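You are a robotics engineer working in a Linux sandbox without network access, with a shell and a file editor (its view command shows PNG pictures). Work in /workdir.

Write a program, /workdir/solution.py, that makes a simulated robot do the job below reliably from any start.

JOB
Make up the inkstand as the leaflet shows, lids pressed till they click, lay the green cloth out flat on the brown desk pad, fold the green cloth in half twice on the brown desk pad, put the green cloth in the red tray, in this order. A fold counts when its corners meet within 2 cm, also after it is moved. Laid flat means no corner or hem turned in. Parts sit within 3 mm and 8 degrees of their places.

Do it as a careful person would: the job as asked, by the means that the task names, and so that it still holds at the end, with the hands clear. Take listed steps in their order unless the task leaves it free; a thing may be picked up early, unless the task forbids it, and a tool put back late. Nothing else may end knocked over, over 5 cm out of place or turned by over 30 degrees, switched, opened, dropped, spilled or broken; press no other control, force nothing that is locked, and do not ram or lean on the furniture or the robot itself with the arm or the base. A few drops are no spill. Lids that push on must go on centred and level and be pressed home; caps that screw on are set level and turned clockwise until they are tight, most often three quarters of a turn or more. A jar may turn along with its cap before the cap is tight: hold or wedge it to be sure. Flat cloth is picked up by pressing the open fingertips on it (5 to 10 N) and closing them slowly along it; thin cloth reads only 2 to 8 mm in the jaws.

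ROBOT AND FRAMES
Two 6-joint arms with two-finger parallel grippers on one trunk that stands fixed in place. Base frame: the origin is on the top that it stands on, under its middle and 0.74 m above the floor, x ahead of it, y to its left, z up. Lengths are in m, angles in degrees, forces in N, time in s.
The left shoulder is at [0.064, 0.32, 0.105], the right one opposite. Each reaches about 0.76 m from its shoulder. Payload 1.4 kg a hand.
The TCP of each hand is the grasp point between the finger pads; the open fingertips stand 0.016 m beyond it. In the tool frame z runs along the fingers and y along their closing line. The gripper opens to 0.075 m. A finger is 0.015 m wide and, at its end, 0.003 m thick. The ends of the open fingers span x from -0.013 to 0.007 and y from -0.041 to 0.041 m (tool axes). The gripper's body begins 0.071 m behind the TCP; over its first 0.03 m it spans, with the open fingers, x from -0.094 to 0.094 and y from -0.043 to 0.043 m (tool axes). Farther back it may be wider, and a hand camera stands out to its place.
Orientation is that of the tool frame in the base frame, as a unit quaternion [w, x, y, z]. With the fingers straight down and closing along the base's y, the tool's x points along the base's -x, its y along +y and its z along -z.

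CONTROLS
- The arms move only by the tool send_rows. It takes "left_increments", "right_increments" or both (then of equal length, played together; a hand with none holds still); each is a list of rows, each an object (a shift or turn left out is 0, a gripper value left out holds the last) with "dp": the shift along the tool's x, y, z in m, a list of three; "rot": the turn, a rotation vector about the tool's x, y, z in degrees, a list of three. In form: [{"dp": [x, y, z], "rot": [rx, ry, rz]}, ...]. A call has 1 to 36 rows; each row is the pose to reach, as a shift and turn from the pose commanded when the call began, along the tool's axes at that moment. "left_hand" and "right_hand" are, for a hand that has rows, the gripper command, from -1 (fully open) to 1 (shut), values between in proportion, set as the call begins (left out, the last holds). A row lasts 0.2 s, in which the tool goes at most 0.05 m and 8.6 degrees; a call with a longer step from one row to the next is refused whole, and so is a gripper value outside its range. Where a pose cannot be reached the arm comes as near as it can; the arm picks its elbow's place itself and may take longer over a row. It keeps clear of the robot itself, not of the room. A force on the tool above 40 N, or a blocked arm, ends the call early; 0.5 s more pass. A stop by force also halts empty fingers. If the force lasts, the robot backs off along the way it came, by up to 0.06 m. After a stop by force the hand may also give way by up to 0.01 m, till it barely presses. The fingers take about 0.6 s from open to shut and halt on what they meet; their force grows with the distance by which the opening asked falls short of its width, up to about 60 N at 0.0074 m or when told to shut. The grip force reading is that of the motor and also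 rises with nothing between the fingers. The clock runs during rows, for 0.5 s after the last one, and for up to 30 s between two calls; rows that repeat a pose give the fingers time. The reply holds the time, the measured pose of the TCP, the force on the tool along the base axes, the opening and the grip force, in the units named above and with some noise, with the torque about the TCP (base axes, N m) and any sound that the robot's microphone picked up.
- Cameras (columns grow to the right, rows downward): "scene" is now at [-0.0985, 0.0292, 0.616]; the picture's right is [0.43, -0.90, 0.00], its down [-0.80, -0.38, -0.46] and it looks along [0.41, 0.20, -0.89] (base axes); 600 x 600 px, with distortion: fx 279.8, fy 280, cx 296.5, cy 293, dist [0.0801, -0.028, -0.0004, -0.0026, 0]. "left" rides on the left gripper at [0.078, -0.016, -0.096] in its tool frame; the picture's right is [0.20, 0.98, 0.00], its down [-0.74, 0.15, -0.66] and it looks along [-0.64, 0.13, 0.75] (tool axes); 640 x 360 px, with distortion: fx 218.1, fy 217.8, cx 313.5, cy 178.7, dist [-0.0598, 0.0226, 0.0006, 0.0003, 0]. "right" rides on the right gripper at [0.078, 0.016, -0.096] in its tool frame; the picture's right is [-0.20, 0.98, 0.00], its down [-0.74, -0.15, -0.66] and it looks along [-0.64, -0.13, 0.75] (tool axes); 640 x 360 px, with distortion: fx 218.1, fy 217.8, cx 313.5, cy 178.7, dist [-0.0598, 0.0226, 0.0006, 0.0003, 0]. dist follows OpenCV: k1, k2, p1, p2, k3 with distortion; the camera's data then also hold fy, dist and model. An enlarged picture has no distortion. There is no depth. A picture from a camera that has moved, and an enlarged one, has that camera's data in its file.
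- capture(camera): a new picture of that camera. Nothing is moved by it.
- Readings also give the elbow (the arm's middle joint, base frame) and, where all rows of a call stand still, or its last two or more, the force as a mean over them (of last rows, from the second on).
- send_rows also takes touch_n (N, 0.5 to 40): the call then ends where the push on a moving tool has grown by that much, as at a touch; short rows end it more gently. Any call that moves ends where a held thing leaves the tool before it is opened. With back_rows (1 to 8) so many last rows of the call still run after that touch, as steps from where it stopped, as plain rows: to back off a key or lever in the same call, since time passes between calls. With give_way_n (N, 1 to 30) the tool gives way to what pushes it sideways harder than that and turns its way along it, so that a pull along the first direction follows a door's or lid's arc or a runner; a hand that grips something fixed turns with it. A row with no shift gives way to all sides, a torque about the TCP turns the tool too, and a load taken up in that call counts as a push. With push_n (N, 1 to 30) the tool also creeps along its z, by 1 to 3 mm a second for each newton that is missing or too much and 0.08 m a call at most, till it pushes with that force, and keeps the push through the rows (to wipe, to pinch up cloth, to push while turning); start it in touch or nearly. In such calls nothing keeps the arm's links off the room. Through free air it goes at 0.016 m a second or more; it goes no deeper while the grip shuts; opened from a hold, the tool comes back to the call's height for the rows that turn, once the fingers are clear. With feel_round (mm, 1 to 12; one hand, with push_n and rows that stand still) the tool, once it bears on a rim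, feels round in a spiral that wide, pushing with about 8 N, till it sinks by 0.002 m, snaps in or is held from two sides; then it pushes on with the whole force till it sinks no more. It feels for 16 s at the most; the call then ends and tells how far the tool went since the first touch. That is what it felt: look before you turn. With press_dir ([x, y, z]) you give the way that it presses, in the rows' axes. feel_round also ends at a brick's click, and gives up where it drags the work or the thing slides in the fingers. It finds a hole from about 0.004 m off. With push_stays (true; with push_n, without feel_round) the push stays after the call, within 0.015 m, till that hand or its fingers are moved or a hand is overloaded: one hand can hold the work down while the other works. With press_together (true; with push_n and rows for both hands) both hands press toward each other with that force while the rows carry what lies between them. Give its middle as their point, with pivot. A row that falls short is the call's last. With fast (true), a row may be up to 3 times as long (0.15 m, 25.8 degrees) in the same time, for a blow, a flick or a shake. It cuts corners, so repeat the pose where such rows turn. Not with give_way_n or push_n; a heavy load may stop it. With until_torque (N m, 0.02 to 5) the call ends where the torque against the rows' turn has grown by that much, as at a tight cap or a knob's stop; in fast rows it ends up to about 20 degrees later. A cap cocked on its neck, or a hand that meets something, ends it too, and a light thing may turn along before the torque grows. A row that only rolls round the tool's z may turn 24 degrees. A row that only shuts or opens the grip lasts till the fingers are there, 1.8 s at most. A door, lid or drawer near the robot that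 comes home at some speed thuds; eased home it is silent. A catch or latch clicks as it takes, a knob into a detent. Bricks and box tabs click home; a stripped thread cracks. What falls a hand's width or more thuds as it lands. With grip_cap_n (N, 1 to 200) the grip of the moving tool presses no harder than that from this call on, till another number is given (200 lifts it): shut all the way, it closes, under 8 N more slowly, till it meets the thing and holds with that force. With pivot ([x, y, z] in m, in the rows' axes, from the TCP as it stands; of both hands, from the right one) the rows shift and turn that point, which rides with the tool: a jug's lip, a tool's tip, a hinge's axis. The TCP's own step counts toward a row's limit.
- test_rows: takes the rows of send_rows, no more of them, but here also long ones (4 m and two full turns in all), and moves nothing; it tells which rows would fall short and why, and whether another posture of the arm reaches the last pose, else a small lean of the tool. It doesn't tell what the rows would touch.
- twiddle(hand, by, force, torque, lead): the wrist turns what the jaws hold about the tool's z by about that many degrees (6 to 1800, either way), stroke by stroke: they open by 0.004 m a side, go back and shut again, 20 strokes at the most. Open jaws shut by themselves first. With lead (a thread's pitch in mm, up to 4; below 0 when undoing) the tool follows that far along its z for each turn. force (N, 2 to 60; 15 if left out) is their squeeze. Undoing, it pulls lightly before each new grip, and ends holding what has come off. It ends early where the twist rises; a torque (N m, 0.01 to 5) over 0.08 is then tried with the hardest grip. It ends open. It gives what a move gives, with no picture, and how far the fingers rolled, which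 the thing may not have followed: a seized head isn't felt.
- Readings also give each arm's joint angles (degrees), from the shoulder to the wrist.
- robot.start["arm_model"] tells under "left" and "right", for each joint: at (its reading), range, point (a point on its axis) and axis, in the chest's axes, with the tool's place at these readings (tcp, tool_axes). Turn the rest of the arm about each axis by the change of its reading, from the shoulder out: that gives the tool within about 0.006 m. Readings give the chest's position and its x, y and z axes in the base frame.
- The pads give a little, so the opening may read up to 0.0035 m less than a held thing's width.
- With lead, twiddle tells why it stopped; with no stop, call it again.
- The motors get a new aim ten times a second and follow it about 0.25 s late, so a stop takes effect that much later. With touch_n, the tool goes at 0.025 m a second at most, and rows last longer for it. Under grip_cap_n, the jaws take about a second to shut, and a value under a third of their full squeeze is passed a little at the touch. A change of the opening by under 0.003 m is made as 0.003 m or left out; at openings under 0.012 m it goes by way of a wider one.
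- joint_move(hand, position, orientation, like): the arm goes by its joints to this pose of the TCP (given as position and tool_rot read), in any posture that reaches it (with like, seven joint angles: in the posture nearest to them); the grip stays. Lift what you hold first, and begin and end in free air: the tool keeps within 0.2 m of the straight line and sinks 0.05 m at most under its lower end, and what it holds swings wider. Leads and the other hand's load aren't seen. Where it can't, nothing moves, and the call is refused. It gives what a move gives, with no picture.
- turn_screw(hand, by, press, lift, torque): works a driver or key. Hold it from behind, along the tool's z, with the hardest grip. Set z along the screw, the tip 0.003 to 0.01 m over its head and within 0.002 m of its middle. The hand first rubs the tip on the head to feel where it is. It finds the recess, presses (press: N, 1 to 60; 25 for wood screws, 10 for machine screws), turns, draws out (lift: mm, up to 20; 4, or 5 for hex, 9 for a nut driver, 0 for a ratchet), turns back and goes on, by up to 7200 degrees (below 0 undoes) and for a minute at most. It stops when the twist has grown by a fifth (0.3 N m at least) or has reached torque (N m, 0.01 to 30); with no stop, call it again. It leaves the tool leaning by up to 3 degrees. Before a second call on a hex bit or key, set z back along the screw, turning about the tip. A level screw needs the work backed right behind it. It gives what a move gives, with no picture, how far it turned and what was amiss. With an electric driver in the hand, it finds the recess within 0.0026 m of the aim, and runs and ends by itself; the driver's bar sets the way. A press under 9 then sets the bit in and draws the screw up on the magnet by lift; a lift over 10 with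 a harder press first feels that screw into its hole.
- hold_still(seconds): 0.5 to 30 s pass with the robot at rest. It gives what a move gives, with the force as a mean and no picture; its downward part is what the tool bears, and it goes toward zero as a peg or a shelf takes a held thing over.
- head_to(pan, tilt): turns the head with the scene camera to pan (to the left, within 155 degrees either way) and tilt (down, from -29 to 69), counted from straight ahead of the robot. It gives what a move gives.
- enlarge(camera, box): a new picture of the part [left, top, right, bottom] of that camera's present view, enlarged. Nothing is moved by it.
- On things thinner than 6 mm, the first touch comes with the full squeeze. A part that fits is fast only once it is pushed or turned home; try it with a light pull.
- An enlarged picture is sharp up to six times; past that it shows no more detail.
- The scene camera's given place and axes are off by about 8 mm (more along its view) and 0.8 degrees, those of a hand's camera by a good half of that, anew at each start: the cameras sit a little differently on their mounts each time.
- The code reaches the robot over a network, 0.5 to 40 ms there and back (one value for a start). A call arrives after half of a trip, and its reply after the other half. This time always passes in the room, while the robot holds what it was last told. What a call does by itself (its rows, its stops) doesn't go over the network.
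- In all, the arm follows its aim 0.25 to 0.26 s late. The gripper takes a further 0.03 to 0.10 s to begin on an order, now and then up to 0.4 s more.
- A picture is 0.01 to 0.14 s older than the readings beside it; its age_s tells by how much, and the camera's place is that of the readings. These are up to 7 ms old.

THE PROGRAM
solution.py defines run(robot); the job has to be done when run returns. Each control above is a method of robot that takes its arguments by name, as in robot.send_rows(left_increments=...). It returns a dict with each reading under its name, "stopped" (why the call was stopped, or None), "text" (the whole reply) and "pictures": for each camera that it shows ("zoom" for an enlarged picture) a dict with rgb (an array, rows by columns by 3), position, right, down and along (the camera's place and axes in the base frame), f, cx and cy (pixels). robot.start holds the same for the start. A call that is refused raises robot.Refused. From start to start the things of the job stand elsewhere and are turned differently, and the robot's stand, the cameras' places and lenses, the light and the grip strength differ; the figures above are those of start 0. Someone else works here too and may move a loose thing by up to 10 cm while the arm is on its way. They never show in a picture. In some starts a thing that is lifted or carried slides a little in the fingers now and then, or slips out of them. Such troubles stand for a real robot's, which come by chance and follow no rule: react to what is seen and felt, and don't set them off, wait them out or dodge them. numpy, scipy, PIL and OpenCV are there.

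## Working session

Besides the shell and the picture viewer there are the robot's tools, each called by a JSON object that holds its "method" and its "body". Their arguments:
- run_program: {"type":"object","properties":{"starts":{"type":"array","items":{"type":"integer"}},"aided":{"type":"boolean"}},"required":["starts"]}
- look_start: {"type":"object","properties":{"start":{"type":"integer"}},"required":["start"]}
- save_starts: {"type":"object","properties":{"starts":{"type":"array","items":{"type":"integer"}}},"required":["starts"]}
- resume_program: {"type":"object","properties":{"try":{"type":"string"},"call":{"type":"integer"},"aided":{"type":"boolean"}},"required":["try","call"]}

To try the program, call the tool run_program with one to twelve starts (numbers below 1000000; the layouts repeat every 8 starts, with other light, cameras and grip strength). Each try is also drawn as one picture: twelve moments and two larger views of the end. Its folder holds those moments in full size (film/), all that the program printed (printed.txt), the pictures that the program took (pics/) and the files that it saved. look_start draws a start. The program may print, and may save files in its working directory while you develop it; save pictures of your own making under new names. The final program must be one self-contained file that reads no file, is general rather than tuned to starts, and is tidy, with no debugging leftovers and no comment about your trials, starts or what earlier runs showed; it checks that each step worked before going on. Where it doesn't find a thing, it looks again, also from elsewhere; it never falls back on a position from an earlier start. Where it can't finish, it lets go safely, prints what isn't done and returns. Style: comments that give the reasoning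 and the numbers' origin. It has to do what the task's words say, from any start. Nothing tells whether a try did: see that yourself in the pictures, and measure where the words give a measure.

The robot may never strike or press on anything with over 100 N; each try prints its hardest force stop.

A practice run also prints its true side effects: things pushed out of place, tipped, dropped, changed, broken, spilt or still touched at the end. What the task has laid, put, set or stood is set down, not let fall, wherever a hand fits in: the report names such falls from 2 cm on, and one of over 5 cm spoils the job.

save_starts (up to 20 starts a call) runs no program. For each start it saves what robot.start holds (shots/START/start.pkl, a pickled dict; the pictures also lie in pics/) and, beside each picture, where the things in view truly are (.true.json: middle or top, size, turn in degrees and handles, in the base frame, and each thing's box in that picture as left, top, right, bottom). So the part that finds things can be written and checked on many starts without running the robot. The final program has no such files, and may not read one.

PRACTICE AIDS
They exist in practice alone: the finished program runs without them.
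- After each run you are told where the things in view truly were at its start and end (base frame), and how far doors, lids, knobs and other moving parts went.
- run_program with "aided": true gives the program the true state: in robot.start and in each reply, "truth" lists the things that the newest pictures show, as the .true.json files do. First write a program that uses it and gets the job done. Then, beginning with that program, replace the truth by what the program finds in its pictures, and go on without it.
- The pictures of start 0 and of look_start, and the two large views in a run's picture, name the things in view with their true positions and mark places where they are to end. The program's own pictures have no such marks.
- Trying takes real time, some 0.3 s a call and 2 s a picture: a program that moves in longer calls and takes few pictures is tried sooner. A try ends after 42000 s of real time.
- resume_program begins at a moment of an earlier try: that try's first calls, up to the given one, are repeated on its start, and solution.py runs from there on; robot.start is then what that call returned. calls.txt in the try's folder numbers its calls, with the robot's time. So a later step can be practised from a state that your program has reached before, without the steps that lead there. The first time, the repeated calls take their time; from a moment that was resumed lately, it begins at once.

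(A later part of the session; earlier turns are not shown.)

{"method": "run_program", "body": {"starts": [202,204,206,207,300,205,302,303,304,305,307], "aided": true}}

```text
start 202: the program ran to its end; ended at 1050 s after 588 calls; force stops 0; side effects: signing cloth is still touched; picture: runs/118_start202/film.png
truly, at the start (base frame, m): inkstand base middle [0.108, 0.549, 0.015], turned 91.0 degrees; inkwell middle [0.267, 0.623, 0.027], turned 97.0 degrees; pen socket middle [0.364, 0.516, 0.022], turned 92.0 degrees; desk pen middle [0.344, 0.465, 0.066], turned 92.0 degrees; inkwell middle [0.339, 0.625, 0.027], turned 88.0 degrees; pen socket middle [0.249, 0.513, 0.022], turned 92.0 degrees; desk pen middle [0.272, 0.463, 0.066], turned 92.0 degrees; sand shaker middle [0.307, 0.515, 0.028], turned 92.0 degrees; inkwell lid middle [0.341, 0.565, 0.015], turned 92.0 degrees; inkwell lid middle [0.269, 0.563, 0.015], turned 92.0 degrees; green cloth middle [0.185, 0.217, 0.025], its own corners [[0.276, 0.157, 0.006], [0.256, 0.236, 0.001], [0.128, 0.3, 0.001], [0.152, 0.144, 0.001]], 18% lying open; brown desk pad top [0.2, 0.215, 0.0], turned 90.0 degrees; red tray inside top [0.275, -0.128, 0.005], turned 69.0 degrees; red tray middle [0.275, -0.128, 0.011], turned 69.0 degrees; inkstand leaflet middle [-0.145, 0.495, 0.133], turned 89.0 degrees; inkstand parts tray middle [0.306, 0.549, 0.019], turned 92.0 degrees
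truly, at the end (base frame, m): inkstand base middle [0.108, 0.549, 0.015], turned 91.0 degrees; inkwell middle [0.267, 0.623, 0.027], turned 97.0 degrees; pen socket middle [0.364, 0.516, 0.022], turned 92.0 degrees; desk pen middle [0.344, 0.465, 0.066], turned 92.0 degrees; inkwell middle [0.339, 0.625, 0.027], turned 88.0 degrees; pen socket middle [0.249, 0.513, 0.022], turned 92.0 degrees; desk pen middle [0.272, 0.463, 0.066], turned 92.0 degrees; sand shaker middle [0.307, 0.515, 0.028], turned 92.0 degrees; inkwell lid middle [0.341, 0.565, 0.015], turned 92.0 degrees; inkwell lid middle [0.269, 0.563, 0.015], turned 92.0 degrees; green cloth middle [0.315, 0.121, 0.005], its own corners [[0.248, 0.046, 0.011], [0.236, 0.058, 0.001], [0.239, 0.049, 0.001], [0.238, 0.055, 0.009]], 24% lying open; brown desk pad top [0.2, 0.215, 0.0], turned 90.0 degrees; red tray inside top [0.275, -0.128, 0.005], turned 69.0 degrees; red tray middle [0.275, -0.128, 0.011], turned 69.0 degrees; inkstand parts tray middle [0.306, 0.549, 0.019], turned 92.0 degrees

start 204: the program ran to its end; ended at 1051 s after 541 calls; force stops 0; side effects: signing cloth is still touched; picture: runs/118_start204/film.png
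truly, at the start (base frame, m): inkstand base middle [0.097, 0.565, 0.015], turned 79.0 degrees; inkwell middle [0.264, 0.61, 0.027], turned 95.0 degrees; pen socket middle [0.358, 0.501, 0.022], turned 90.0 degrees; desk pen middle [0.336, 0.45, 0.066], turned 90.0 degrees; inkwell middle [0.336, 0.61, 0.027], turned 86.0 degrees; pen socket middle [0.242, 0.501, 0.022], turned 90.0 degrees; desk pen middle [0.264, 0.45, 0.066], turned 90.0 degrees; sand shaker middle [0.3, 0.501, 0.028], turned 90.0 degrees; inkwell lid middle [0.336, 0.55, 0.015], turned 90.0 degrees; inkwell lid middle [0.264, 0.55, 0.015], turned 90.0 degrees; green cloth middle [0.185, 0.217, 0.025], its own corners [[0.276, 0.157, 0.006], [0.256, 0.236, 0.001], [0.128, 0.3, 0.001], [0.152, 0.144, 0.001]], 18% lying open; brown desk pad top [0.2, 0.215, 0.0], turned 90.0 degrees; red tray inside top [0.287, -0.12, 0.005], turned 97.0 degrees; red tray middle [0.287, -0.12, 0.011], turned 97.0 degrees; inkstand leaflet middle [-0.144, 0.504, 0.133], turned 88.0 degrees; inkstand parts tray middle [0.3, 0.535, 0.019], turned 90.0 degrees
truly, at the end (base frame, m): inkstand base middle [0.097, 0.565, 0.015], turned 79.0 degrees; inkwell middle [0.264, 0.61, 0.027], turned 95.0 degrees; pen socket middle [0.358, 0.501, 0.022], turned 90.0 degrees; desk pen middle [0.336, 0.45, 0.066], turned 90.0 degrees; inkwell middle [0.336, 0.61, 0.027], turned 86.0 degrees; desk pen middle [0.264, 0.45, 0.066], turned 90.0 degrees; sand shaker middle [0.3, 0.501, 0.028], turned 90.0 degrees; green cloth middle [0.372, 0.206, 0.222], its own corners [[0.379, 0.109, 0.29], [0.402, 0.245, 0.233], [0.303, 0.287, 0.072], [0.379, 0.076, 0.101]], 15% lying open; brown desk pad top [0.2, 0.215, 0.0], turned 90.0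 degrees; red tray inside top [0.287, -0.12, 0.005], turned 97.0 degrees; red tray middle [0.287, -0.12, 0.011], turned 97.0 degrees; inkstand parts tray middle [0.3, 0.535, 0.019], turned 90.0 degrees

start 206: the program ran to its end; ended at 695 s after 401 calls; force stops 0; side effects: none; picture: runs/118_start206/film.png
truly, at the start (base frame, m): inkstand base middle [0.123, 0.567, 0.015], turned 90.0 degrees; inkwell middle [0.281, 0.623, 0.027], turned 93.0 degrees; pen socket middle [0.371, 0.512, 0.022], turned 88.0 degrees; desk pen middle [0.348, 0.461, 0.066], turned 88.0 degrees; inkwell middle [0.353, 0.621, 0.027], turned 84.0 degrees; pen socket middle [0.256, 0.515, 0.022], turned 88.0 degrees; desk pen middle [0.276, 0.463, 0.066], turned 88.0 degrees; sand shaker middle [0.314, 0.513, 0.028], turned 88.0 degrees; inkwell lid middle [0.351, 0.561, 0.015], turned 88.0 degrees; inkwell lid middle [0.279, 0.563, 0.015], turned 88.0 degrees; green cloth middle [0.185, 0.217, 0.025], its own corners [[0.276, 0.157, 0.006], [0.256, 0.236, 0.001], [0.128, 0.3, 0.001], [0.152, 0.144, 0.001]], 18% lying open; brown desk pad top [0.2, 0.215, 0.0], turned 90.0 degrees; red tray inside top [0.269, -0.143, 0.005], turned 74.0 degrees; inkstand parts tray middle [0.315, 0.547, 0.019], turned 88.0 degrees; red tray middle [0.269, -0.143, 0.011], turned 74.0 degrees; inkstand leaflet middle [-0.158, 0.525, 0.133], turned 80.0 degrees
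truly, at the end (base frame, m): inkstand base middle [0.123, 0.567, 0.015], turned 90.0 degrees; inkwell middle [0.281, 0.623, 0.027], turned 93.0 degrees; pen socket middle [0.371, 0.512, 0.022], turned 88.0 degrees; desk pen middle [0.348, 0.461, 0.066], turned 88.0 degrees; inkwell middle [0.353, 0.621, 0.027], turned 84.0 degrees; desk pen middle [0.276, 0.463, 0.066], turned 88.0 degrees; sand shaker middle [0.314, 0.513, 0.028], turned 88.0 degrees; inkwell lid middle [0.351, 0.561, 0.015], turned 88.0 degrees; inkwell lid middle [0.279, 0.563, 0.015], turned 88.0 degrees; green cloth middle [0.287, -0.15, 0.012], its own corners [[0.329, -0.239, 0.006], [0.33, -0.238, 0.018], [0.333, -0.239, 0.01], [0.331, -0.246, 0.011]], 25% lying open; brown desk pad top [0.2, 0.215, 0.0], turned 90.0 degrees; red tray inside top [0.269, -0.143, 0.005], turned 74.0 degrees; red tray middle [0.269, -0.143, 0.011], turned 74.0 degrees; inkstand parts tray middle [0.315, 0.547, 0.019], turned 88.0 degrees

start 207: the program ran to its end; ended at 1005 s after 545 calls; force stops 0; side effects: none; picture: runs/118_start207/film.png
truly, at the start (base frame, m): inkstand base middle [0.102, 0.561, 0.015], turned 79.0 degrees; inkwell middle [0.264, 0.61, 0.027], turned 95.0 degrees; pen socket middle [0.358, 0.501, 0.022], turned 90.0 degrees; desk pen middle [0.336, 0.45, 0.066], turned 90.0 degrees; inkwell middle [0.336, 0.61, 0.027], turned 86.0 degrees; pen socket middle [0.242, 0.501, 0.022], turned 90.0 degrees; desk pen middle [0.264, 0.45, 0.066], turned 90.0 degrees; sand shaker middle [0.3, 0.501, 0.028], turned 90.0 degrees; inkwell lid middle [0.336, 0.55, 0.015], turned 90.0 degrees; inkwell lid middle [0.264, 0.55, 0.015], turned 90.0 degrees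; green cloth middle [0.185, 0.217, 0.025], its own corners [[0.276, 0.157, 0.006], [0.256, 0.236, 0.001], [0.128, 0.3, 0.001], [0.152, 0.144, 0.001]], 18% lying open; brown desk pad top [0.2, 0.215, 0.0], turned 90.0 degrees; red tray inside top [0.303, -0.144, 0.005], turned 93.0 degrees; red tray middle [0.303, -0.144, 0.011], turned 93.0 degrees; inkstand parts tray middle [0.3, 0.535, 0.019], turned 90.0 degrees; inkstand leaflet middle [-0.151, 0.446, 0.133], turned 94.0 degrees
truly, at the end (base frame, m): inkstand base middle [0.102, 0.561, 0.015], turned 79.0 degrees; inkwell middle [0.264, 0.61, 0.027], turned 95.0 degrees; pen socket middle [0.358, 0.501, 0.022], turned 90.0 degrees; desk pen middle [0.336, 0.45, 0.066], turned 90.0 degrees; inkwell middle [0.336, 0.61, 0.027], turned 86.0 degrees; desk pen middle [0.264, 0.45, 0.066], turned 90.0 degrees; sand shaker middle [0.3, 0.501, 0.028], turned 90.0 degrees; green cloth middle [0.323, -0.146, 0.011], its own corners [[0.398, -0.218, 0.006], [0.401, -0.216, 0.006], [0.4, -0.216, 0.007], [0.4, -0.214, 0.012]], 25% lying open; brown desk pad top [0.2, 0.215, 0.0], turned 90.0 degrees; red tray inside top [0.303, -0.144, 0.005], turned 93.0 degrees; red tray middle [0.303, -0.144, 0.011], turned 93.0 degrees; inkstand parts tray middle [0.3, 0.535, 0.019], turned 90.0 degrees

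start 300: the program ran to its end; ended at 841 s after 489 calls; force stops 0; side effects: none; picture: runs/118_start300/film.png
truly, at the start (base frame, m): inkstand base middle [0.097, 0.565, 0.015], turned 79.0 degrees; inkwell middle [0.264, 0.61, 0.027], turned 95.0 degrees; pen socket middle [0.358, 0.501, 0.022], turned 90.0 degrees; desk pen middle [0.336, 0.45, 0.066], turned 90.0 degrees; inkwell middle [0.336, 0.61, 0.027], turned 86.0 degrees; pen socket middle [0.242, 0.501, 0.022], turned 90.0 degrees; desk pen middle [0.264, 0.45, 0.066], turned 90.0 degrees; sand shaker middle [0.3, 0.501, 0.028], turned 90.0 degrees; inkwell lid middle [0.336, 0.55, 0.015], turned 90.0 degrees; inkwell lid middle [0.264, 0.55, 0.015], turned 90.0 degrees; green cloth middle [0.185, 0.217, 0.025], its own corners [[0.276, 0.157, 0.006], [0.256, 0.236, 0.001], [0.128, 0.3, 0.001], [0.152, 0.144, 0.001]], 18% lying open; brown desk pad top [0.2, 0.215, 0.0], turned 90.0 degrees; red tray inside top [0.287, -0.12, 0.005], turned 97.0 degrees; red tray middle [0.287, -0.12, 0.011], turned 97.0 degrees; inkstand leaflet middle [-0.144, 0.504, 0.133], turned 88.0 degrees; inkstand parts tray middle [0.3, 0.535, 0.019], turned 90.0 degrees
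truly, at the end (base frame, m): inkstand base middle [0.097, 0.565, 0.015], turned 79.0 degrees; inkwell middle [0.264, 0.61, 0.027], turned 95.0 degrees; pen socket middle [0.358, 0.501, 0.022], turned 90.0 degrees; desk pen middle [0.336, 0.45, 0.066], turned 90.0 degrees; inkwell middle [0.336, 0.61, 0.027], turned 86.0 degrees; desk pen middle [0.264, 0.45, 0.066], turned 90.0 degrees; sand shaker middle [0.3, 0.501, 0.028], turned 90.0 degrees; inkwell lid middle [0.336, 0.55, 0.015], turned 90.0 degrees; green cloth middle [0.304, -0.117, 0.011], its own corners [[0.389, -0.18, 0.006], [0.383, -0.181, 0.006], [0.37, -0.19, 0.007], [0.387, -0.186, 0.007]], 25% lying open; brown desk pad top [0.2, 0.215, 0.0], turned 90.0 degrees; red tray inside top [0.287, -0.12, 0.005], turned 97.0 degrees; inkstand parts tray middle [0.3, 0.535, 0.019], turned 90.0 degrees; red tray middle [0.287, -0.12, 0.011], turned 97.0 degrees

start 205: the program ran to its end; ended at 373 s after 242 calls; force stops 0; side effects: none; picture: runs/118_start205/film.png
truly, at the start (base frame, m): inkstand base middle [0.112, 0.537, 0.015], turned 93.0 degrees; inkwell middle [0.264, 0.61, 0.027], turned 95.0 degrees; pen socket middle [0.358, 0.501, 0.022], turned 90.0 degrees; desk pen middle [0.336, 0.45, 0.066], turned 90.0 degrees; inkwell middle [0.336, 0.61, 0.027], turned 86.0 degrees; pen socket middle [0.242, 0.501, 0.022], turned 90.0 degrees; desk pen middle [0.264, 0.45, 0.066], turned 90.0 degrees; sand shaker middle [0.3, 0.501, 0.028], turned 90.0 degrees; inkwell lid middle [0.336, 0.55, 0.015], turned 90.0 degrees; inkwell lid middle [0.264, 0.55, 0.015], turned 90.0 degrees; green cloth middle [0.185, 0.217, 0.025], its own corners [[0.276, 0.157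, 0.006], [0.256, 0.236, 0.001], [0.128, 0.3, 0.001], [0.152, 0.144, 0.001]], 18% lying open; brown desk pad top [0.2, 0.215, 0.0], turned 90.0 degrees; red tray inside top [0.273, -0.152, 0.005], turned 83.0 degrees; inkstand parts tray middle [0.3, 0.535, 0.019], turned 90.0 degrees; red tray middle [0.273, -0.152, 0.011], turned 83.0 degrees; inkstand leaflet middle [-0.114, 0.584, 0.133], turned 88.0 degrees
truly, at the end (base frame, m): inkstand base middle [0.112, 0.537, 0.015], turned 93.0 degrees; inkwell middle [0.116, 0.489, 0.034], turned 93.0 degrees; pen socket middle [0.118, 0.44, 0.029], turned 68.0 degrees; desk pen middle [0.116, 0.441, 0.079], turned 162.0 degrees; inkwell middle [0.109, 0.584, 0.034], turned 93.0 degrees; pen socket middle [0.107, 0.636, 0.029], turned 102.0 degrees; desk pen middle [0.107, 0.636, 0.079], turned 135.0 degrees; sand shaker middle [0.112, 0.537, 0.035], turned 97.0 degrees; inkwell lid middle [0.109, 0.584, 0.056], turned 136.0 degrees; inkwell lid middle [0.116, 0.489, 0.056], turned 153.0 degrees; green cloth middle [0.185, 0.217, 0.025], its own corners [[0.276, 0.157, 0.006], [0.256, 0.236, 0.001], [0.128, 0.3, 0.001], [0.152, 0.144, 0.001]], 18% lying open; brown desk pad top [0.2, 0.215, 0.0], turned 90.0 degrees; red tray inside top [0.273, -0.152, 0.005], turned 83.0 degrees; red tray middle [0.273, -0.152, 0.011], turned 83.0 degrees; inkstand parts tray middle [0.3, 0.534, 0.019], turned 90.0 degrees; inkstand leaflet middle [-0.114, 0.584, 0.133], turned 88.0 degrees

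start 302: the program ran to its end; ended at 463 s after 301 calls; force stops 0; side effects: none; picture: runs/118_start302/film.png
truly, at the start (base frame, m): inkstand base middle [0.123, 0.567, 0.015], turned 90.0 degrees; inkwell middle [0.281, 0.623, 0.027], turned 93.0 degrees; pen socket middle [0.371, 0.512, 0.022], turned 88.0 degrees; desk pen middle [0.348, 0.461, 0.066], turned 88.0 degrees; inkwell middle [0.353, 0.621, 0.027], turned 84.0 degrees; pen socket middle [0.256, 0.515, 0.022], turned 88.0 degrees; desk pen middle [0.276, 0.463, 0.066], turned 88.0 degrees; sand shaker middle [0.314, 0.513, 0.028], turned 88.0 degrees; inkwell lid middle [0.351, 0.561, 0.015], turned 88.0 degrees; inkwell lid middle [0.279, 0.563, 0.015], turned 88.0 degrees; green cloth middle [0.185, 0.217, 0.025], its own corners [[0.276, 0.157, 0.006], [0.256, 0.236, 0.001], [0.128, 0.3, 0.001], [0.152, 0.144, 0.001]], 18% lying open; brown desk pad top [0.2, 0.215, 0.0], turned 90.0 degrees; red tray inside top [0.269, -0.143, 0.005], turned 74.0 degrees; inkstand parts tray middle [0.315, 0.547, 0.019], turned 88.0 degrees; red tray middle [0.269, -0.143, 0.011], turned 74.0 degrees; inkstand leaflet middle [-0.158, 0.525, 0.133], turned 80.0 degrees
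truly, at the end (base frame, m): inkstand base middle [0.123, 0.567, 0.015], turned 90.0 degrees; inkwell middle [0.124, 0.519, 0.034], turned 90.0 degrees; pen socket middle [0.123, 0.665, 0.029], turned 153.0 degrees; desk pen middle [0.348, 0.461, 0.066], turned 88.0 degrees; inkwell middle [0.122, 0.614, 0.034], turned 90.0 degrees; desk pen middle [0.123, 0.665, 0.079], turned 130.0 degrees; sand shaker middle [0.124, 0.567, 0.035], turned 95.0 degrees; inkwell lid middle [0.122, 0.614, 0.056], turned 156.0 degrees; green cloth middle [0.185, 0.217, 0.025], its own corners [[0.276, 0.157, 0.006], [0.256, 0.236, 0.001], [0.128, 0.3, 0.001], [0.152, 0.144, 0.001]], 18% lying open; brown desk pad top [0.2, 0.215, 0.0], turned 90.0 degrees; red tray inside top [0.269, -0.143, 0.005], turned 74.0 degrees; red tray middle [0.269, -0.143, 0.011], turned 74.0 degrees; inkstand parts tray middle [0.315, 0.547, 0.019], turned 88.0 degrees; inkstand leaflet middle [-0.158, 0.525, 0.133], turned 80.0 degrees

start 303: the program ran to its end; ended at 400 s after 252 calls; force stops 0; side effects: none; picture: runs/118_start303/film.png
truly, at the start (base frame, m): inkstand base middle [0.102, 0.561, 0.015], turned 79.0 degrees; inkwell middle [0.264, 0.61, 0.027], turned 95.0 degrees; pen socket middle [0.358, 0.501, 0.022], turned 90.0 degrees; desk pen middle [0.336, 0.45, 0.066], turned 90.0 degrees; inkwell middle [0.336, 0.61, 0.027], turned 86.0 degrees; pen socket middle [0.242, 0.501, 0.022], turned 90.0 degrees; desk pen middle [0.264, 0.45, 0.066], turned 90.0 degrees; sand shaker middle [0.3, 0.501, 0.028], turned 90.0 degrees; inkwell lid middle [0.336, 0.55, 0.015], turned 90.0 degrees; inkwell lid middle [0.264, 0.55, 0.015], turned 90.0 degrees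; green cloth middle [0.185, 0.217, 0.025], its own corners [[0.276, 0.157, 0.006], [0.256, 0.236, 0.001], [0.128, 0.3, 0.001], [0.152, 0.144, 0.001]], 18% lying open; brown desk pad top [0.2, 0.215, 0.0], turned 90.0 degrees; red tray inside top [0.303, -0.144, 0.005], turned 93.0 degrees; red tray middle [0.303, -0.144, 0.011], turned 93.0 degrees; inkstand parts tray middle [0.3, 0.535, 0.019], turned 90.0 degrees; inkstand leaflet middle [-0.151, 0.446, 0.133], turned 94.0 degrees
truly, at the end (base frame, m): inkstand base middle [0.102, 0.561, 0.015], turned 79.0 degrees; inkwell middle [0.093, 0.514, 0.034], turned 79.0 degrees; pen socket middle [0.12, 0.657, 0.029], turned 85.0 degrees; desk pen middle [0.084, 0.465, 0.079], turned 150.0 degrees; inkwell middle [0.112, 0.608, 0.034], turned 79.0 degrees; pen socket middle [0.084, 0.465, 0.029], turned 124.0 degrees; sand shaker middle [0.102, 0.561, 0.035], turned 100.0 degrees; inkwell lid middle [0.112, 0.608, 0.056], turned 167.0 degrees; inkwell lid middle [0.093, 0.514, 0.056], turned 160.0 degrees; green cloth middle [0.185, 0.217, 0.025], its own corners [[0.276, 0.157, 0.006], [0.256, 0.236, 0.001], [0.128, 0.3, 0.001], [0.152, 0.144, 0.001]], 18% lying open; brown desk pad top [0.2, 0.215, 0.0], turned 90.0 degrees; red tray inside top [0.303, -0.144, 0.005], turned 93.0 degrees; red tray middle [0.303, -0.144, 0.011], turned 93.0 degrees; inkstand leaflet middle [-0.151, 0.446, 0.133], turned 94.0 degrees; inkstand parts tray middle [0.3, 0.535, 0.019], turned 90.0 degrees

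start 304: the program ran to its end; ended at 509 s after 321 calls; force stops 0; side effects: none; picture: runs/118_start304/film.png
truly, at the start (base frame, m): inkstand base middle [0.11, 0.538, 0.015], turned 94.0 degrees; inkwell middle [0.278, 0.631, 0.027], turned 97.0 degrees; pen socket middle [0.375, 0.525, 0.022], turned 92.0 degrees; desk pen middle [0.355, 0.474, 0.066], turned 92.0 degrees; inkwell middle [0.35, 0.634, 0.027], turned 88.0 degrees; pen socket middle [0.259, 0.522, 0.022], turned 92.0 degrees; desk pen middle [0.283, 0.471, 0.066], turned 92.0 degrees; sand shaker middle [0.317, 0.524, 0.028], turned 92.0 degrees; inkwell lid middle [0.351, 0.574, 0.015], turned 92.0 degrees; inkwell lid middle [0.279, 0.571, 0.015], turned 92.0 degrees; green cloth middle [0.185, 0.217, 0.025], its own corners [[0.276, 0.157, 0.006], [0.256, 0.236, 0.001], [0.128, 0.3, 0.001], [0.152, 0.144, 0.001]], 18% lying open; brown desk pad top [0.2, 0.215, 0.0], turned 90.0 degrees; red tray inside top [0.235, -0.137, 0.005], turned 90.0 degrees; inkstand leaflet middle [-0.139, 0.569, 0.133], turned 78.0 degrees; red tray middle [0.235, -0.137, 0.011], turned 90.0 degrees; inkstand parts tray middle [0.316, 0.558, 0.019], turned 92.0 degrees
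truly, at the end (base frame, m): inkstand base middle [0.11, 0.538, 0.015], turned 94.0 degrees; pen socket middle [0.105, 0.636, 0.029], turned -77.0 degrees; desk pen middle [0.354, 0.477, 0.066], turned 91.0 degrees; inkwell middle [0.108, 0.586, 0.034], turned 94.0 degrees; desk pen middle [0.105, 0.637, 0.079], turned 136.0 degrees; sand shaker middle [0.111, 0.538, 0.035], turned 100.0 degrees; inkwell lid middle [0.108, 0.586, 0.056], turned 170.0 degrees; green cloth middle [0.185, 0.217, 0.025], its own corners [[0.276, 0.157, 0.006], [0.256, 0.236, 0.001], [0.128, 0.3, 0.001], [0.152, 0.144, 0.001]], 18% lying open; brown desk pad top [0.2, 0.215, 0.0], turned 90.0 degrees; red tray inside top [0.235, -0.137, 0.005], turned 90.0 degrees; red tray middle [0.235, -0.137, 0.011], turned 90.0 degrees; inkstand leaflet middle [-0.139, 0.569, 0.133], turned 78.0 degrees; inkstand parts tray middle [0.316, 0.558, 0.019], turned 92.0 degrees

start 305: the program ran to its end; ended at 602 s after 372 calls; force stops 0; side effects: none; picture: runs/118_start305/film.png
truly, at the start (base frame, m): inkstand base middle [0.113, 0.559, 0.015], turned 86.0 degrees; inkwell middle [0.294, 0.633, 0.027], turned 88.0 degrees; pen socket middle [0.374, 0.513, 0.022], turned 83.0 degrees; desk pen middle [0.346, 0.465, 0.066], turned 83.0 degrees; inkwell middle [0.366, 0.624, 0.027], turned 79.0 degrees; pen socket middle [0.26, 0.527, 0.022], turned 83.0 degrees; desk pen middle [0.275, 0.474, 0.066], turned 83.0 degrees; sand shaker middle [0.317, 0.52, 0.028], turned 83.0 degrees; inkwell lid middle [0.358, 0.564, 0.015], turned 83.0 degrees; inkwell lid middle [0.287, 0.573, 0.015], turned 83.0 degrees; green cloth middle [0.185, 0.217, 0.025], its own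 corners [[0.276, 0.157, 0.006], [0.256, 0.236, 0.001], [0.128, 0.3, 0.001], [0.152, 0.144, 0.001]], 18% lying open; brown desk pad top [0.2, 0.215, 0.0], turned 90.0 degrees; red tray inside top [0.264, -0.156, 0.005], turned 95.0 degrees; red tray middle [0.264, -0.156, 0.011], turned 95.0 degrees; inkstand parts tray middle [0.321, 0.554, 0.019], turned 83.0 degrees; inkstand leaflet middle [-0.153, 0.447, 0.133], turned 82.0 degrees
truly, at the end (base frame, m): inkstand base middle [0.113, 0.559, 0.015], turned 86.0 degrees; inkwell middle [0.109, 0.511, 0.034], turned 86.0 degrees; pen socket middle [0.119, 0.658, 0.029], turned -170.0 degrees; desk pen middle [0.347, 0.465, 0.066], turned 83.0 degrees; inkwell middle [0.116, 0.608, 0.034], turned 86.0 degrees; pen socket middle [0.363, 0.153, 0.01], turned 163.0 degrees; desk pen middle [0.12, 0.658, 0.079], turned 125.0 degrees; sand shaker middle [0.114, 0.559, 0.035], turned 90.0 degrees; inkwell lid middle [0.109, 0.511, 0.056], turned 169.0 degrees; inkwell lid middle [0.116, 0.608, 0.056], turned 152.0 degrees; green cloth middle [0.185, 0.217, 0.025], its own corners [[0.276, 0.157, 0.006], [0.256, 0.236, 0.001], [0.128, 0.3, 0.001], [0.152, 0.144, 0.001]], 18% lying open; brown desk pad top [0.2, 0.215, 0.0], turned 90.0 degrees; red tray inside top [0.264, -0.156, 0.005], turned 95.0 degrees; red tray middle [0.264, -0.156, 0.011], turned 95.0 degrees; inkstand parts tray middle [0.321, 0.553, 0.019], turned 83.0 degrees; inkstand leaflet middle [-0.153, 0.447, 0.133], turned 82.0 degrees

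start 307: the program ran to its end; ended at 444 s after 264 calls; force stops 0; side effects: none; picture: runs/118_start307/film.png
truly, at the start (base frame, m): inkstand base middle [0.092, 0.551, 0.015], turned 105.0 degrees; inkwell middle [0.281, 0.644, 0.027], turned 92.0 degrees; pen socket middle [0.368, 0.53, 0.022], turned 87.0 degrees; desk pen middle [0.344, 0.481, 0.066], turned 87.0 degrees; inkwell middle [0.353, 0.64, 0.027], turned 83.0 degrees; pen socket middle [0.253, 0.537, 0.022], turned 87.0 degrees; desk pen middle [0.27, 0.487, 0.066], turned 87.0 degrees; sand shaker middle [0.311, 0.534, 0.028], turned 87.0 degrees; inkwell lid middle [0.349, 0.581, 0.015], turned 87.0 degrees; inkwell lid middle [0.278, 0.584, 0.015], turned 87.0 degrees; green cloth middle [0.185, 0.217, 0.025], its own corners [[0.276, 0.157, 0.006], [0.256, 0.236, 0.001], [0.128, 0.3, 0.001], [0.152, 0.144, 0.001]], 18% lying open; brown desk pad top [0.2, 0.215, 0.0], turned 90.0 degrees; red tray inside top [0.245, -0.132, 0.005], turned 84.0 degrees; inkstand parts tray middle [0.313, 0.568, 0.019], turned 87.0 degrees; red tray middle [0.245, -0.132, 0.011], turned 84.0 degrees; inkstand leaflet middle [-0.14, 0.514, 0.133], turned 88.0 degrees
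truly, at the end (base frame, m): inkstand base middle [0.092, 0.551, 0.015], turned 105.0 degrees; inkwell middle [0.105, 0.504, 0.034], turned 104.0 degrees; pen socket middle [0.067, 0.646, 0.029], turned 138.0 degrees; desk pen middle [0.118, 0.456, 0.079], turned 144.0 degrees; inkwell middle [0.079, 0.596, 0.034], turned 105.0 degrees; pen socket middle [0.118, 0.456, 0.029], turned 114.0 degrees; desk pen middle [0.068, 0.646, 0.079], turned 134.0 degrees; sand shaker middle [0.092, 0.55, 0.035], turned 116.0 degrees; inkwell lid middle [0.079, 0.596, 0.056], turned 178.0 degrees; inkwell lid middle [0.105, 0.504, 0.056], turned 152.0 degrees; green cloth middle [0.185, 0.217, 0.025], its own corners [[0.276, 0.157, 0.006], [0.256, 0.236, 0.001], [0.128, 0.3, 0.001], [0.152, 0.144, 0.001]], 18% lying open; brown desk pad top [0.2, 0.215, 0.0], turned 90.0 degrees; red tray inside top [0.245, -0.132, 0.005], turned 84.0 degrees; red tray middle [0.245, -0.132, 0.011], turned 84.0 degrees; inkstand parts tray middle [0.312, 0.568, 0.019], turned 87.0 degrees; inkstand leaflet middle [-0.14, 0.514, 0.133], turned 88.0 degrees
```

```bash
cd /workdir; for s in 202 204 206 207 300; do echo == $s; grep -hE "TROUBLE|SPREAD|scoop|MARK (flat|turned|square)|lead |FAILED|layers" runs/118_start$s/log.txt | cut -c1-190; done
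```

```text
== 202
[98 160s] TROUBLE a hand does not hold the cloth ['pull_open', 'pinch', 'check_hold']
[168 296s] TROUBLE a hand does not hold the cloth ['pull_open', 'tauten', 'check_hold']
[303 558s] scoop [0.0, 0.0017]
[303 558s] TROUBLE a hand does not hold the cloth ['hang_out', 'take_far_edge', 'scoop', 'check_hold']
[419 760s] scoop [0.0017, 0.0017]
[448 825s] MARK flat7
[480 869s] scoop [0.0017, 0.0017]
[482 869s] lead 0.009355846810810142 0.26317357582095496 (0.025078816529556555, 0.024875605479952656)
[511 928s] MARK turned7
[515 936s] layers 0 pleat 0
[546 981s] scoop [0.002, 0.002]
[548 981s] lead 0.016303248930959913 0.10600000103624649 (0.025000000695849914, 0.024999998267906554)
[563 1010s] SPREAD fold2 10 [[-1, 1, 3], [-3, 3, -3], [1, -6, -3], [3, 1, 4]] [0.252 0.05  0.004] 0.024
[563 1010s] layers 1 pleat 602
[563 1010s] TROUBLE the corners of the second fold do not meet ['fold_again']
[587 1049s] TROUBLE a hand does not hold the cloth ['pull_open', 'pinch', 'check_hold']
[588 1050s] FAILED SystemError('time cap') [('main', 2702), ('do_job', 2683), ('spread_out', 2564), ('put_down', 2288), ('withdraw', 2308), ('move', 742), ('follow', 739), ('play', 820), ('f
== 204
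[97 151s] TROUBLE a hand does not hold the cloth ['pull_open', 'pinch', 'check_hold']
[356 664s] scoop [0.0014, 0.0019]
[412 790s] TROUBLE stopped in row 7 (right hand): the held thing left the tool; the commanded pose is now the measured one ['pull_open', 'carry_between', 'carry', 'travel', 'play']
[509 991s] TROUBLE a hand does not hold the cloth ['pull_open', 'pinch', 'check_hold']
[541 1051s] FAILED SystemError('time cap') [('main', 2702), ('do_job', 2683), ('spread_out', 2561), ('pull_open', 2467), ('tauten', 2407), ('carry_between', 2099), ('carry', 2093), ('travel'
== 206
[201 345s] scoop [0.0014, 0.0017]
[230 409s] MARK flat7
[262 453s] scoop [0.0017, 0.0017]
[264 453s] lead 0.009158200318052645 0.2640454046086854 (0.025220727429736245, 0.02488865830392134)
[292 510s] MARK turned7
[296 517s] layers 0 pleat 0
[327 562s] scoop [0.002, 0.002]
[329 562s] lead 0.01162428898617543 0.10699999189016064 (0.025000000381707743, 0.025000007728345902)
[344 591s] SPREAD fold2 11 [[1, -1, -2], [-1, 7, 2], [4, -2, 0], [-5, -3, -2]] [0.245 0.042 0.003] 0.018
[344 591s] layers 18 pleat 20
[355 616s] MARK square7
[388 668s] scoop [0.0031, 0.0027]
[401 695s] SPREAD end 12 [[-2, 2, -5], [-1, 3, 7], [2, 2, -1], [0, -6, 0]] [ 0.331 -0.24   0.011] 0.028
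== 207
[238 434s] scoop [0.0018, 0.0018]
[345 644s] scoop [0.0018, 0.0014]
[374 710s] MARK flat7
[406 755s] scoop [0.0018, 0.0014]
[408 755s] lead 0.013748557965679586 0.265159185173088 (0.02509325917073521, 0.02487623016544127)
[436 814s] MARK turned7
[440 822s] layers 0 pleat 32
[471 868s] scoop [0.0022, 0.0022]
[473 868s] lead 0.010520246084233714 0.10749248502644 (0.024528433613354217, 0.024999998271405033)
[488 898s] SPREAD fold2 9 [[-3, 1, -2], [0, -1, -2], [0, -2, 0], [3, 1, 5]] [0.24  0.04  0.004] 0.016
[488 898s] layers 0 pleat 0
[499 925s] MARK square7
[532 978s] scoop [0.0032, 0.0032]
[545 1005s] SPREAD end 7 [[-2, -2, -2], [1, 0, -2], [0, 0, -1], [0, 2, 4]] [ 0.4   -0.216  0.008] 0.028
== 300
[169 291s] TROUBLE a hand does not hold the cloth ['pull_open', 'pinch', 'check_hold']
[268 453s] scoop [0.0016, 0.0016]
[297 518s] MARK flat7
[346 591s] scoop [0.0016, 0.0016]
[348 591s] lead 0.021997325814622853 0.2638113600798442 (0.02642053582005388, 0.02488294339033159)
[377 651s] MARK turned7
[381 658s] layers 0 pleat 0
[412 703s] scoop [0.002, 0.002]
[414 703s] lead 0.015458639139056735 0.10570666308742634 (0.024320652339911014, 0.025000000335906714)
[429 732s] SPREAD fold2 18 [[-2, -5, 0], [5, -3, 0], [-3, 12, 0], [-1, -6, 0]] [0.233 0.076 0.002] 0.018
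[429 732s] layers 0 pleat 3
[441 761s] MARK square7
[476 815s] scoop [0.0028, 0.0028]
[489 841s] SPREAD end 21 [[7, 4, 0], [1, 3, 0], [-12, -6, 1], [5, -2, 1]] [ 0.382 -0.184  0.006] 0.027
```

```bash
cd /workdir && for s in 205 302 303 304 305 307; do echo == $s; grep -hE "TROUBLE|DROP|middle \[|hover|RESULT steel|stood|picked steel|FAILED" runs/118_start$s/log.txt | cut -c1-215 | sed 's/steel socket/S/g' | head -34; done
```

```text
== 205
[148 230s] picked S 0.0178 err [-1.2  2.2 -0.2] tilt 0
[161 248s] RESULT S ok 0
[165 257s] picked S 0.0178 err [-2.2  2.8 -0.1] tilt 0
[178 275s] RESULT S ok 0
== 302
[136 206s] picked S 0.0183 err [-1.4  5.8 -0.2] tilt 0
[138 209s] DROP S 1 9
[141 212s] TROUBLE dropped ['place', 'come_over'] 0.0 [([0.348, 0.54, 0.022], 0), ([0.256, 0.515, 0.022], 0)]
[143 215s] hover 1.432070191338001 [0.3478 0.5451 0.0219] 0 0
[145 217s] hover 1.45931299808569 [0.3485 0.545  0.0204] 0 0
[150 230s] picked S 0.0183 err [-0.4  9.  -1.6] tilt 0
[163 248s] RESULT S ok 1
[167 257s] picked S 0.0189 err [-0.7  5.6 -0.1] tilt 0
[169 260s] DROP S 2 5
[176 272s] picked S 0.0 err [-55.9 -83.5  19. ] tilt 90
[177 272s] TROUBLE the fingers have missed the S ['place', 'grasp', 'seize', 'shut_on'] 0.0 [([0.122, 0.665, 0.029], 0), ([0.178, 0.559, 0.01], 90)]
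[197 304s] middle [0.1883 0.5659 0.0157] 1.9625688
[197 304s] hover 1.4995512220228995 [0.1883 0.5659 0.0227] 60 0
[199 307s] hover -0.6268138042061157 [0.1796 0.5706 0.0008] 68.0452826607485 0
[200 307s] TROUBLE the hand cannot get at the S ['pick', 'recover', 'hover'] 0.036 [([0.122, 0.665, 0.029], 0), ([0.178, 0.559, 0.01], 90)]
[218 337s] middle [0.1884 0.5656 0.0161] 1.991028
[218 337s] hover 1.4995612163825014 [0.1884 0.5656 0.0231] 60 0
[220 340s] hover -0.6121481460132411 [0.1794 0.5705 0.001 ] 69.35382067364462 0
[221 340s] TROUBLE the hand cannot get at the S ['pick', 'recover', 'hover'] 0.036 [([0.122, 0.665, 0.029], 0), ([0.178, 0.559, 0.01], 90)]
[239 370s] middle [0.189  0.5647 0.0172] 1.7099628
[239 370s] hover 1.4995956484121624 [0.189  0.5647 0.0242] 60 0
[241 373s] hover -0.665210640039473 [ 0.1803  0.5708 -0.0001] 60.61749792912503 0
[242 373s] TROUBLE the hand cannot get at the S ['pick', 'recover', 'hover'] 0.036 [([0.122, 0.665, 0.029], 0), ([0.178, 0.559, 0.01], 90)]
[242 373s] RESULT S FAILED
== 303
[136 211s] picked S 0.0189 err [ 4.6  3.8 -0.2] tilt 0
[137 213s] DROP S 0 9
[140 216s] TROUBLE dropped ['place', 'come_over'] 0.0 [([0.358, 0.501, 0.022], 0), ([0.242, 0.501, 0.022], 0)]
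[142 219s] hover 1.4042259666154293 [0.3617 0.5049 0.0219] 80 0
[144 223s] hover 1.3917994651465238 [0.3616 0.5051 0.0209] 100 0
[149 238s] picked S 0.0189 err [ 4.5  4.1 -1.2] tilt 0
[162 256s] RESULT S ok 1
[166 265s] picked S 0.0186 err [ 4.4  4.9 -0.2] tilt 0
[167 267s] DROP S 0 6
[170 269s] TROUBLE dropped ['place', 'come_over'] 0.0 [([0.121, 0.657, 0.029], 0), ([0.242, 0.502, 0.022], 0)]
[174 275s] hover 1.4965201477771226 [0.2459 0.508  0.022 ] 60 0
[176 278s] hover 1.4965365995574744 [0.2451 0.5072 0.0217] 60 0
[181 292s] picked S 0.0179 err [ 4.2  5.2 -0.3] tilt 0
[195 311s] RESULT S ok 1
== 304
[139 218s] picked S 0.0178 err [-6.9  2.8 -0.1] tilt 0
[141 222s] DROP S 5 9
[144 225s] TROUBLE dropped ['place', 'come_over'] 0.0 [([0.263, 0.617, 0.015], 91), ([0.259, 0.522, 0.022], 0)]
[162 253s] middle [0.2572 0.6084 0.0193] 1.2534722
[162 253s] hover 1.418199338657481 [0.2572 0.6084 0.0263] 60 10
[164 256s] hover 1.4086520383123917 [0.2615 0.6179 0.0066] 357.1780453867723 0
[168 262s] hover 1.4206350647807169 [0.2625 0.6187 0.0013] 1.2224250433836032 0
[171 270s] picked S 0.0178 err [-5.9  2.6 -3.9] tilt 91
[181 289s] picked S 0.0176 err [-2.4  4.7  0. ] tilt 91
[189 303s] stood [([0.364, 0.191, 0.017], 0), ([0.259, 0.522, 0.022], 0)] err [-2.5  4.8  0. ] tilt 0
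[192 313s] picked S 0.0178 err [-3.5  2.8  0. ] tilt 0
[205 332s] RESULT S ok 1
[209 341s] picked S 0.0176 err [-7.9  1.5 -0.1] tilt 0
[211 345s] DROP S 4 6
[218 357s] picked S 0.0 err [-44.1 -34.  -12. ] tilt 0
[219 357s] TROUBLE the fingers have missed the S ['place', 'grasp', 'seize', 'shut_on'] 0.0 [([0.105, 0.636, 0.029], 0), ([0.153, 0.476, 0.041], 0)]
[227 368s] hover 1.4086675370066164 [0.1576 0.4721 0.0221] 0 0
[229 370s] hover 1.4046605609458904 [0.1556 0.478  0.032 ] 0 0
[233 374s] hover 0.29513981988681304 [ 0.1603  0.489  -0.0032] 3.9860143915152264 0
[236 382s] picked S 0.0 err [  8.    6.7 -36.4] tilt 0
[237 382s] TROUBLE the fingers have missed the S ['pick', 'recover', 'grasp', 'seize', 'shut_on'] 0.0 [([0.105, 0.636, 0.029], 0), ([0.148, 0.482, 0.041], 0)]
[257 413s] middle [0.3733 0.652  0.0219] 0.6144935
[258 413s] TROUBLE the S is not to be found ['pick', 'recover', 'find_fallen'] 0.075 [([0.105, 0.636, 0.029], 0), ([0.148, 0.482, 0.041], 0)]
[276 442s] middle [0.3733 0.6542 0.0201] 0.55079556
[277 442s] TROUBLE the S is not to be found ['pick', 'recover', 'find_fallen'] 0.075 [([0.105, 0.636, 0.029], 0), ([0.148, 0.482, 0.041], 0)]
[277 442s] RESULT S FAILED
== 305
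[136 211s] picked S 0.0186 err [-3.4  4.4 -0.2] tilt 0
[137 213s] DROP S 0 9
[140 216s] TROUBLE dropped ['place', 'come_over'] 0.0 [([0.38, 0.544, 0.015], 91), ([0.26, 0.527, 0.022], 0)]
[158 244s] middle [0.3617 0.5533 0.0165] 2.0315068
[158 244s] hover 1.3783302121558962 [0.3617 0.5533 0.0235] 0 10
[160 248s] hover 1.1087501399390274 [0.3766 0.5444 0.004 ] 80.156817802764 10
[164 254s] hover 1.3820824672448258 [0.3781 0.5494 0.0144] 0 10
[167 266s] picked S 0.0332 err [-1.1  3.4 -0.6] tilt 91
[168 266s] TROUBLE the fingers have missed the S ['pick', 'recover', 'grasp', 'seize', 'shut_on'] 0.0332 [([0.378, 0.546, 0.015], 91)]
[188 296s] middle [0.367  0.5481 0.0224] 1.7429807
[188 296s] hover 1.380449098526494 [0.367  0.5481 0.0294] 0 10
[190 300s] hover 1.425360046762794 [0.3742 0.5461 0.0045] 92.70546237651408 0
[194 306s] hover 1.4311889870645595 [0.3728 0.5535 0.0042] 91.4779285996427 0
[197 315s] picked S 0.0178 err [-2.3 11.9 -1.5] tilt 91
[207 332s] picked S 0.0178 err [ 1.6 10.7  0. ] tilt 92
[214 344s] stood [([0.364, 0.191, 0.017], 0), ([0.259, 0.527, 0.022], 0)] err [-0.   6.8  0. ] tilt 0
[217 354s] picked S 0.0178 err [-0.   4.8  0. ] tilt 0
[230 374s] RESULT S ok 2
[234 382s] picked S 0.0184 err [-2.3  3.9 -0.1] tilt 1
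[236 386s] DROP S 1 7
[239 388s] TROUBLE dropped ['place', 'come_over'] 0.0 [([0.12, 0.657, 0.029], 0), ([0.251, 0.544, 0.015], 91)]
[257 417s] middle [0.2459 0.5462 0.0217] 1.6495156
[257 417s] hover 1.4987553462656702 [0.2459 0.5462 0.0287] 60 0
[259 420s] hover 1.498579719487481 [0.2516 0.5493 0.017 ] 60 0
[263 423s] hover 1.4990545944385094 [0.2555 0.5586 0.0036] 59.07188419351688 0
[266 432s] picked S 0.0176 err [ 132.6 -103.1  -16.6] tilt 0
[276 450s] picked S 0.0176 err [ 4.6 12.7  0. ] tilt 91
[283 462s] stood [([0.12, 0.657, 0.029], 0), ([0.364, 0.192, 0.017], 0)] err [0.  8.2 0. ] tilt 0
[286 472s] picked S 0.0178 err [-1.   4.2  0. ] tilt 2
[288 474s] TROUBLE stopped in row 7 (left hand): the held thing left the tool; the commanded pose is now the measured one ['pick', 'recover', 'grasp', 'rise', 'travel', 'play'] 0.0 [([0.12, 0.657, 0.029], 0), ([0.36
[308 506s] middle [0.2367 0.7805 0.0286] 0.6439033
[309 506s] TROUBLE the S is not to be found ['pick', 'recover', 'find_fallen'] 0.0746 [([0.12, 0.657, 0.029], 0), ([0.363, 0.153, 0.01], 91)]
[327 535s] middle [0.2423 0.7812 0.028 ] 0.56912255
[328 535s] TROUBLE the S is not to be found ['pick', 'recover', 'find_fallen'] 0.0746 [([0.12, 0.657, 0.029], 0), ([0.363, 0.153, 0.01], 91)]
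== 307
[140 235s] picked S 0.0186 err [-3.2  4.  -0.2] tilt 1
[142 239s] DROP S 3 10
[145 241s] TROUBLE dropped ['place', 'come_over'] 0.0 [([0.286, 0.595, 0.022], 0), ([0.253, 0.537, 0.022], 0)]
[147 245s] hover 1.4141730202961718 [0.2852 0.5983 0.0219] 40 10
[149 247s] hover 1.4140727233412804 [0.2845 0.5991 0.021 ] 40 10
[154 261s] picked S 0.0189 err [-1.7  4.4 -0.8] tilt 0
[167 279s] RESULT S ok 1
[171 288s] picked S 0.018 err [-4.   4.6 -0.1] tilt 1
[172 290s] DROP S 0 5
[175 293s] TROUBLE dropped ['place', 'come_over'] 0.0 [([0.067, 0.645, 0.029], 0), ([0.256, 0.536, 0.022], 0)]
[179 298s] hover 1.4978409754402433 [0.2551 0.5384 0.0219] 60 0
[181 301s] hover 1.497875269755365 [0.2545 0.5384 0.0218] 60 0
[186 314s] picked S 0.0177 err [-0.4  2.5 -0.5] tilt 0
[199 332s] RESULT S ok 1
```

```bash
cd /workdir && awk '/MARK flat7/{f=1} f' runs/118_start300/log.txt | grep -vE "hands|slide|tight" | cut -c1-230 | head -60
```

```text
[297 518s] MARK flat7
[299 518s] CLOTH 39 p area 1.00 [[0.096, 0.352, 0.001], [0.115, 0.04, 0.001], [0.421, 0.053, 0.002], [0.406, 0.364, 0.001]] 0.99 0.01 {}
[299 518s] ends [0.4155 0.06   0.3973 0.3675]
[315 548s] CLOTH 40 p area 1.00 [[0.151, 0.362, 0.001], [0.15, 0.05, 0.001], [0.457, 0.041, -0.003], [0.461, 0.353, -0.012]] 1.0 0.009 {}
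[315 548s] ends [0.4462 0.0486 0.4404 0.3591]
[331 575s] CLOTH 41 p area 0.98 [[0.162, 0.37, 0.001], [0.153, 0.057, 0.001], [0.456, 0.04, -0.002], [0.467, 0.351, -0.02]] 0.98 0.009 {}
[331 575s] ends [0.4468 0.0484 0.4412 0.3594]
[346 591s] scoop [0.0016, 0.0016]
[348 591s] CLOTH 43 held area 1.02 [[0.163, 0.37, 0.001], [0.153, 0.057, 0.001], [0.455, 0.047, 0.025], [0.463, 0.343, 0.035]] 0.97 0.035 {}
[348 591s] lead 0.021997325814622853 0.2638113600798442 (0.02642053582005388, 0.02488294339033159)
[353 605s] CLOTH 44 half area 0.60 [[0.359, 0.372, 0.001], [0.391, 0.061, 0.001], [0.287, 0.045, 0.078], [0.301, 0.342, 0.079]] 0.59 0.079 {}
[353 605s] half [0.3853 0.0677 0.3494 0.3758]
[356 608s] CLOTH 45 again area 0.56 [[0.359, 0.372, 0.001], [0.391, 0.061, 0.001], [0.327, 0.055, 0.05], [0.307, 0.348, 0.055]] 0.56 0.055 {}
[356 608s] again [0.3885 0.0677 0.3512 0.3758]
[358 611s] CLOTH down [[0.36, 0.373, 0.001], [0.392, 0.061, 0.002], [0.382, 0.062, 0.032], [0.36, 0.351, 0.035]] 0.5 0.036 {}
[365 622s] CLOTH 46 p area 0.52 [[0.361, 0.373, 0.001], [0.392, 0.061, 0.001], [0.388, 0.057, 0.001], [0.361, 0.364, 0.002]] 0.51 0.012 {}
[365 622s] oblong off [ 5. -0.  4.  1.] blunt [3. 3. 4. 1.] ragged 3 skew 0.1 [0.2935 0.2122]
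[377 651s] MARK turned7
[381 658s] CLOTH 47 p area 0.50 [[0.414, 0.102, 0.001], [0.1, 0.085, 0.001], [0.094, 0.091, 0.001], [0.405, 0.101, 0.002]] 0.5 0.032 {}
[381 658s] layers 0 pleat 0
[383 658s] CLOTH 48 p area 0.50 [[0.414, 0.102, 0.001], [0.1, 0.085, 0.001], [0.094, 0.091, 0.001], [0.405, 0.101, 0.002]] 0.5 0.032 {}
[383 658s] ends [0.4071 0.1083 0.3972 0.2624]
[398 688s] CLOTH 49 p area 0.50 [[0.463, 0.042, -0.006], [0.15, 0.064, 0.001], [0.145, 0.07, 0.001], [0.455, 0.042, -0.002]] 0.51 0.019 {}
[398 688s] ends [0.4507 0.0502 0.4547 0.1998]
[412 703s] scoop [0.002, 0.002]
[414 703s] CLOTH 51 held area 0.50 [[0.457, 0.051, 0.026], [0.15, 0.064, 0.001], [0.145, 0.07, 0.001], [0.449, 0.05, 0.028]] 0.5 0.033 {}
[414 703s] lead 0.015458639139056735 0.10570666308742634 (0.024320652339911014, 0.025000000335906714)
[417 708s] CLOTH dragged [[0.489, 0.057, 0.141], [0.247, 0.06, 0.001], [0.243, 0.066, 0.001], [0.482, 0.05, 0.136]] 0.4 0.153 {}
[420 713s] CLOTH 52 half area 0.25 [[0.321, 0.066, 0.086], [0.25, 0.059, 0.001], [0.245, 0.065, 0.001], [0.33, 0.059, 0.08]] 0.27 0.087 {}
[420 713s] near [0.2449 0.0645 0.2427 0.2105]
[422 717s] CLOTH down [[0.255, 0.065, 0.037], [0.246, 0.058, 0.001], [0.239, 0.065, 0.001], [0.269, 0.061, 0.036]] 0.25 0.037 {}
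[429 732s] CLOTH 53 p area 0.28 [[0.231, 0.072, 0.002], [0.238, 0.074, 0.001], [0.23, 0.089, 0.001], [0.232, 0.071, 0.002]] 0.26 0.018 {}
[429 732s] SPREAD fold2 18 [[-2, -5, 0], [5, -3, 0], [-3, 12, 0], [-1, -6, 0]] [0.233 0.076 0.002] 0.018
[429 732s] layers 0 pleat 3
[429 732s] oblong off [ 1. 12.  7.  7.] blunt [3. 4. 2. 1.] ragged 5 skew -2.2 [0.3145 0.1494]
[441 761s] MARK square7
[445 768s] CLOTH 54 p area 0.27 [[0.399, 0.082, 0.001], [0.392, 0.084, 0.001], [0.379, 0.075, 0.001], [0.396, 0.079, 0.001]] 0.26 0.019 {}
[445 768s] ends [0.391  0.0865 0.3897 0.242 ]
[461 798s] CLOTH 55 p area 0.26 [[0.468, 0.073, -0.005], [0.463, 0.075, -0.006], [0.45, 0.067, 0.0], [0.466, 0.07, -0.005]] 0.26 0.018 {}
[461 798s] ends [0.4536 0.0768 0.4586 0.2321]
[476 815s] scoop [0.0028, 0.0028]
[478 818s] tray [ 0.28  -0.112  7.   ] 0.8289234638214111 [0.287, -0.12, 0.011]
[480 824s] tray [ 0.28  -0.116  7.   ] 0.4330132007598877 [0.287, -0.12, 0.011]
[489 841s] CLOTH 58 end area 0.24 [[0.389, -0.18, 0.006], [0.383, -0.181, 0.006], [0.37, -0.19, 0.007], [0.387, -0.186, 0.007]] 0.25 0.027 {}
[489 841s] SPREAD end 21 [[7, 4, 0], [1, 3, 0], [-12, -6, 1], [5, -2, 1]] [ 0.382 -0.184  0.006] 0.027
[489 841s] oblong off [  3. -19.   5.  -3.] blunt [4. 0. 3. 4.] ragged 4 skew -0.0 [ 0.3004 -0.1107]
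```

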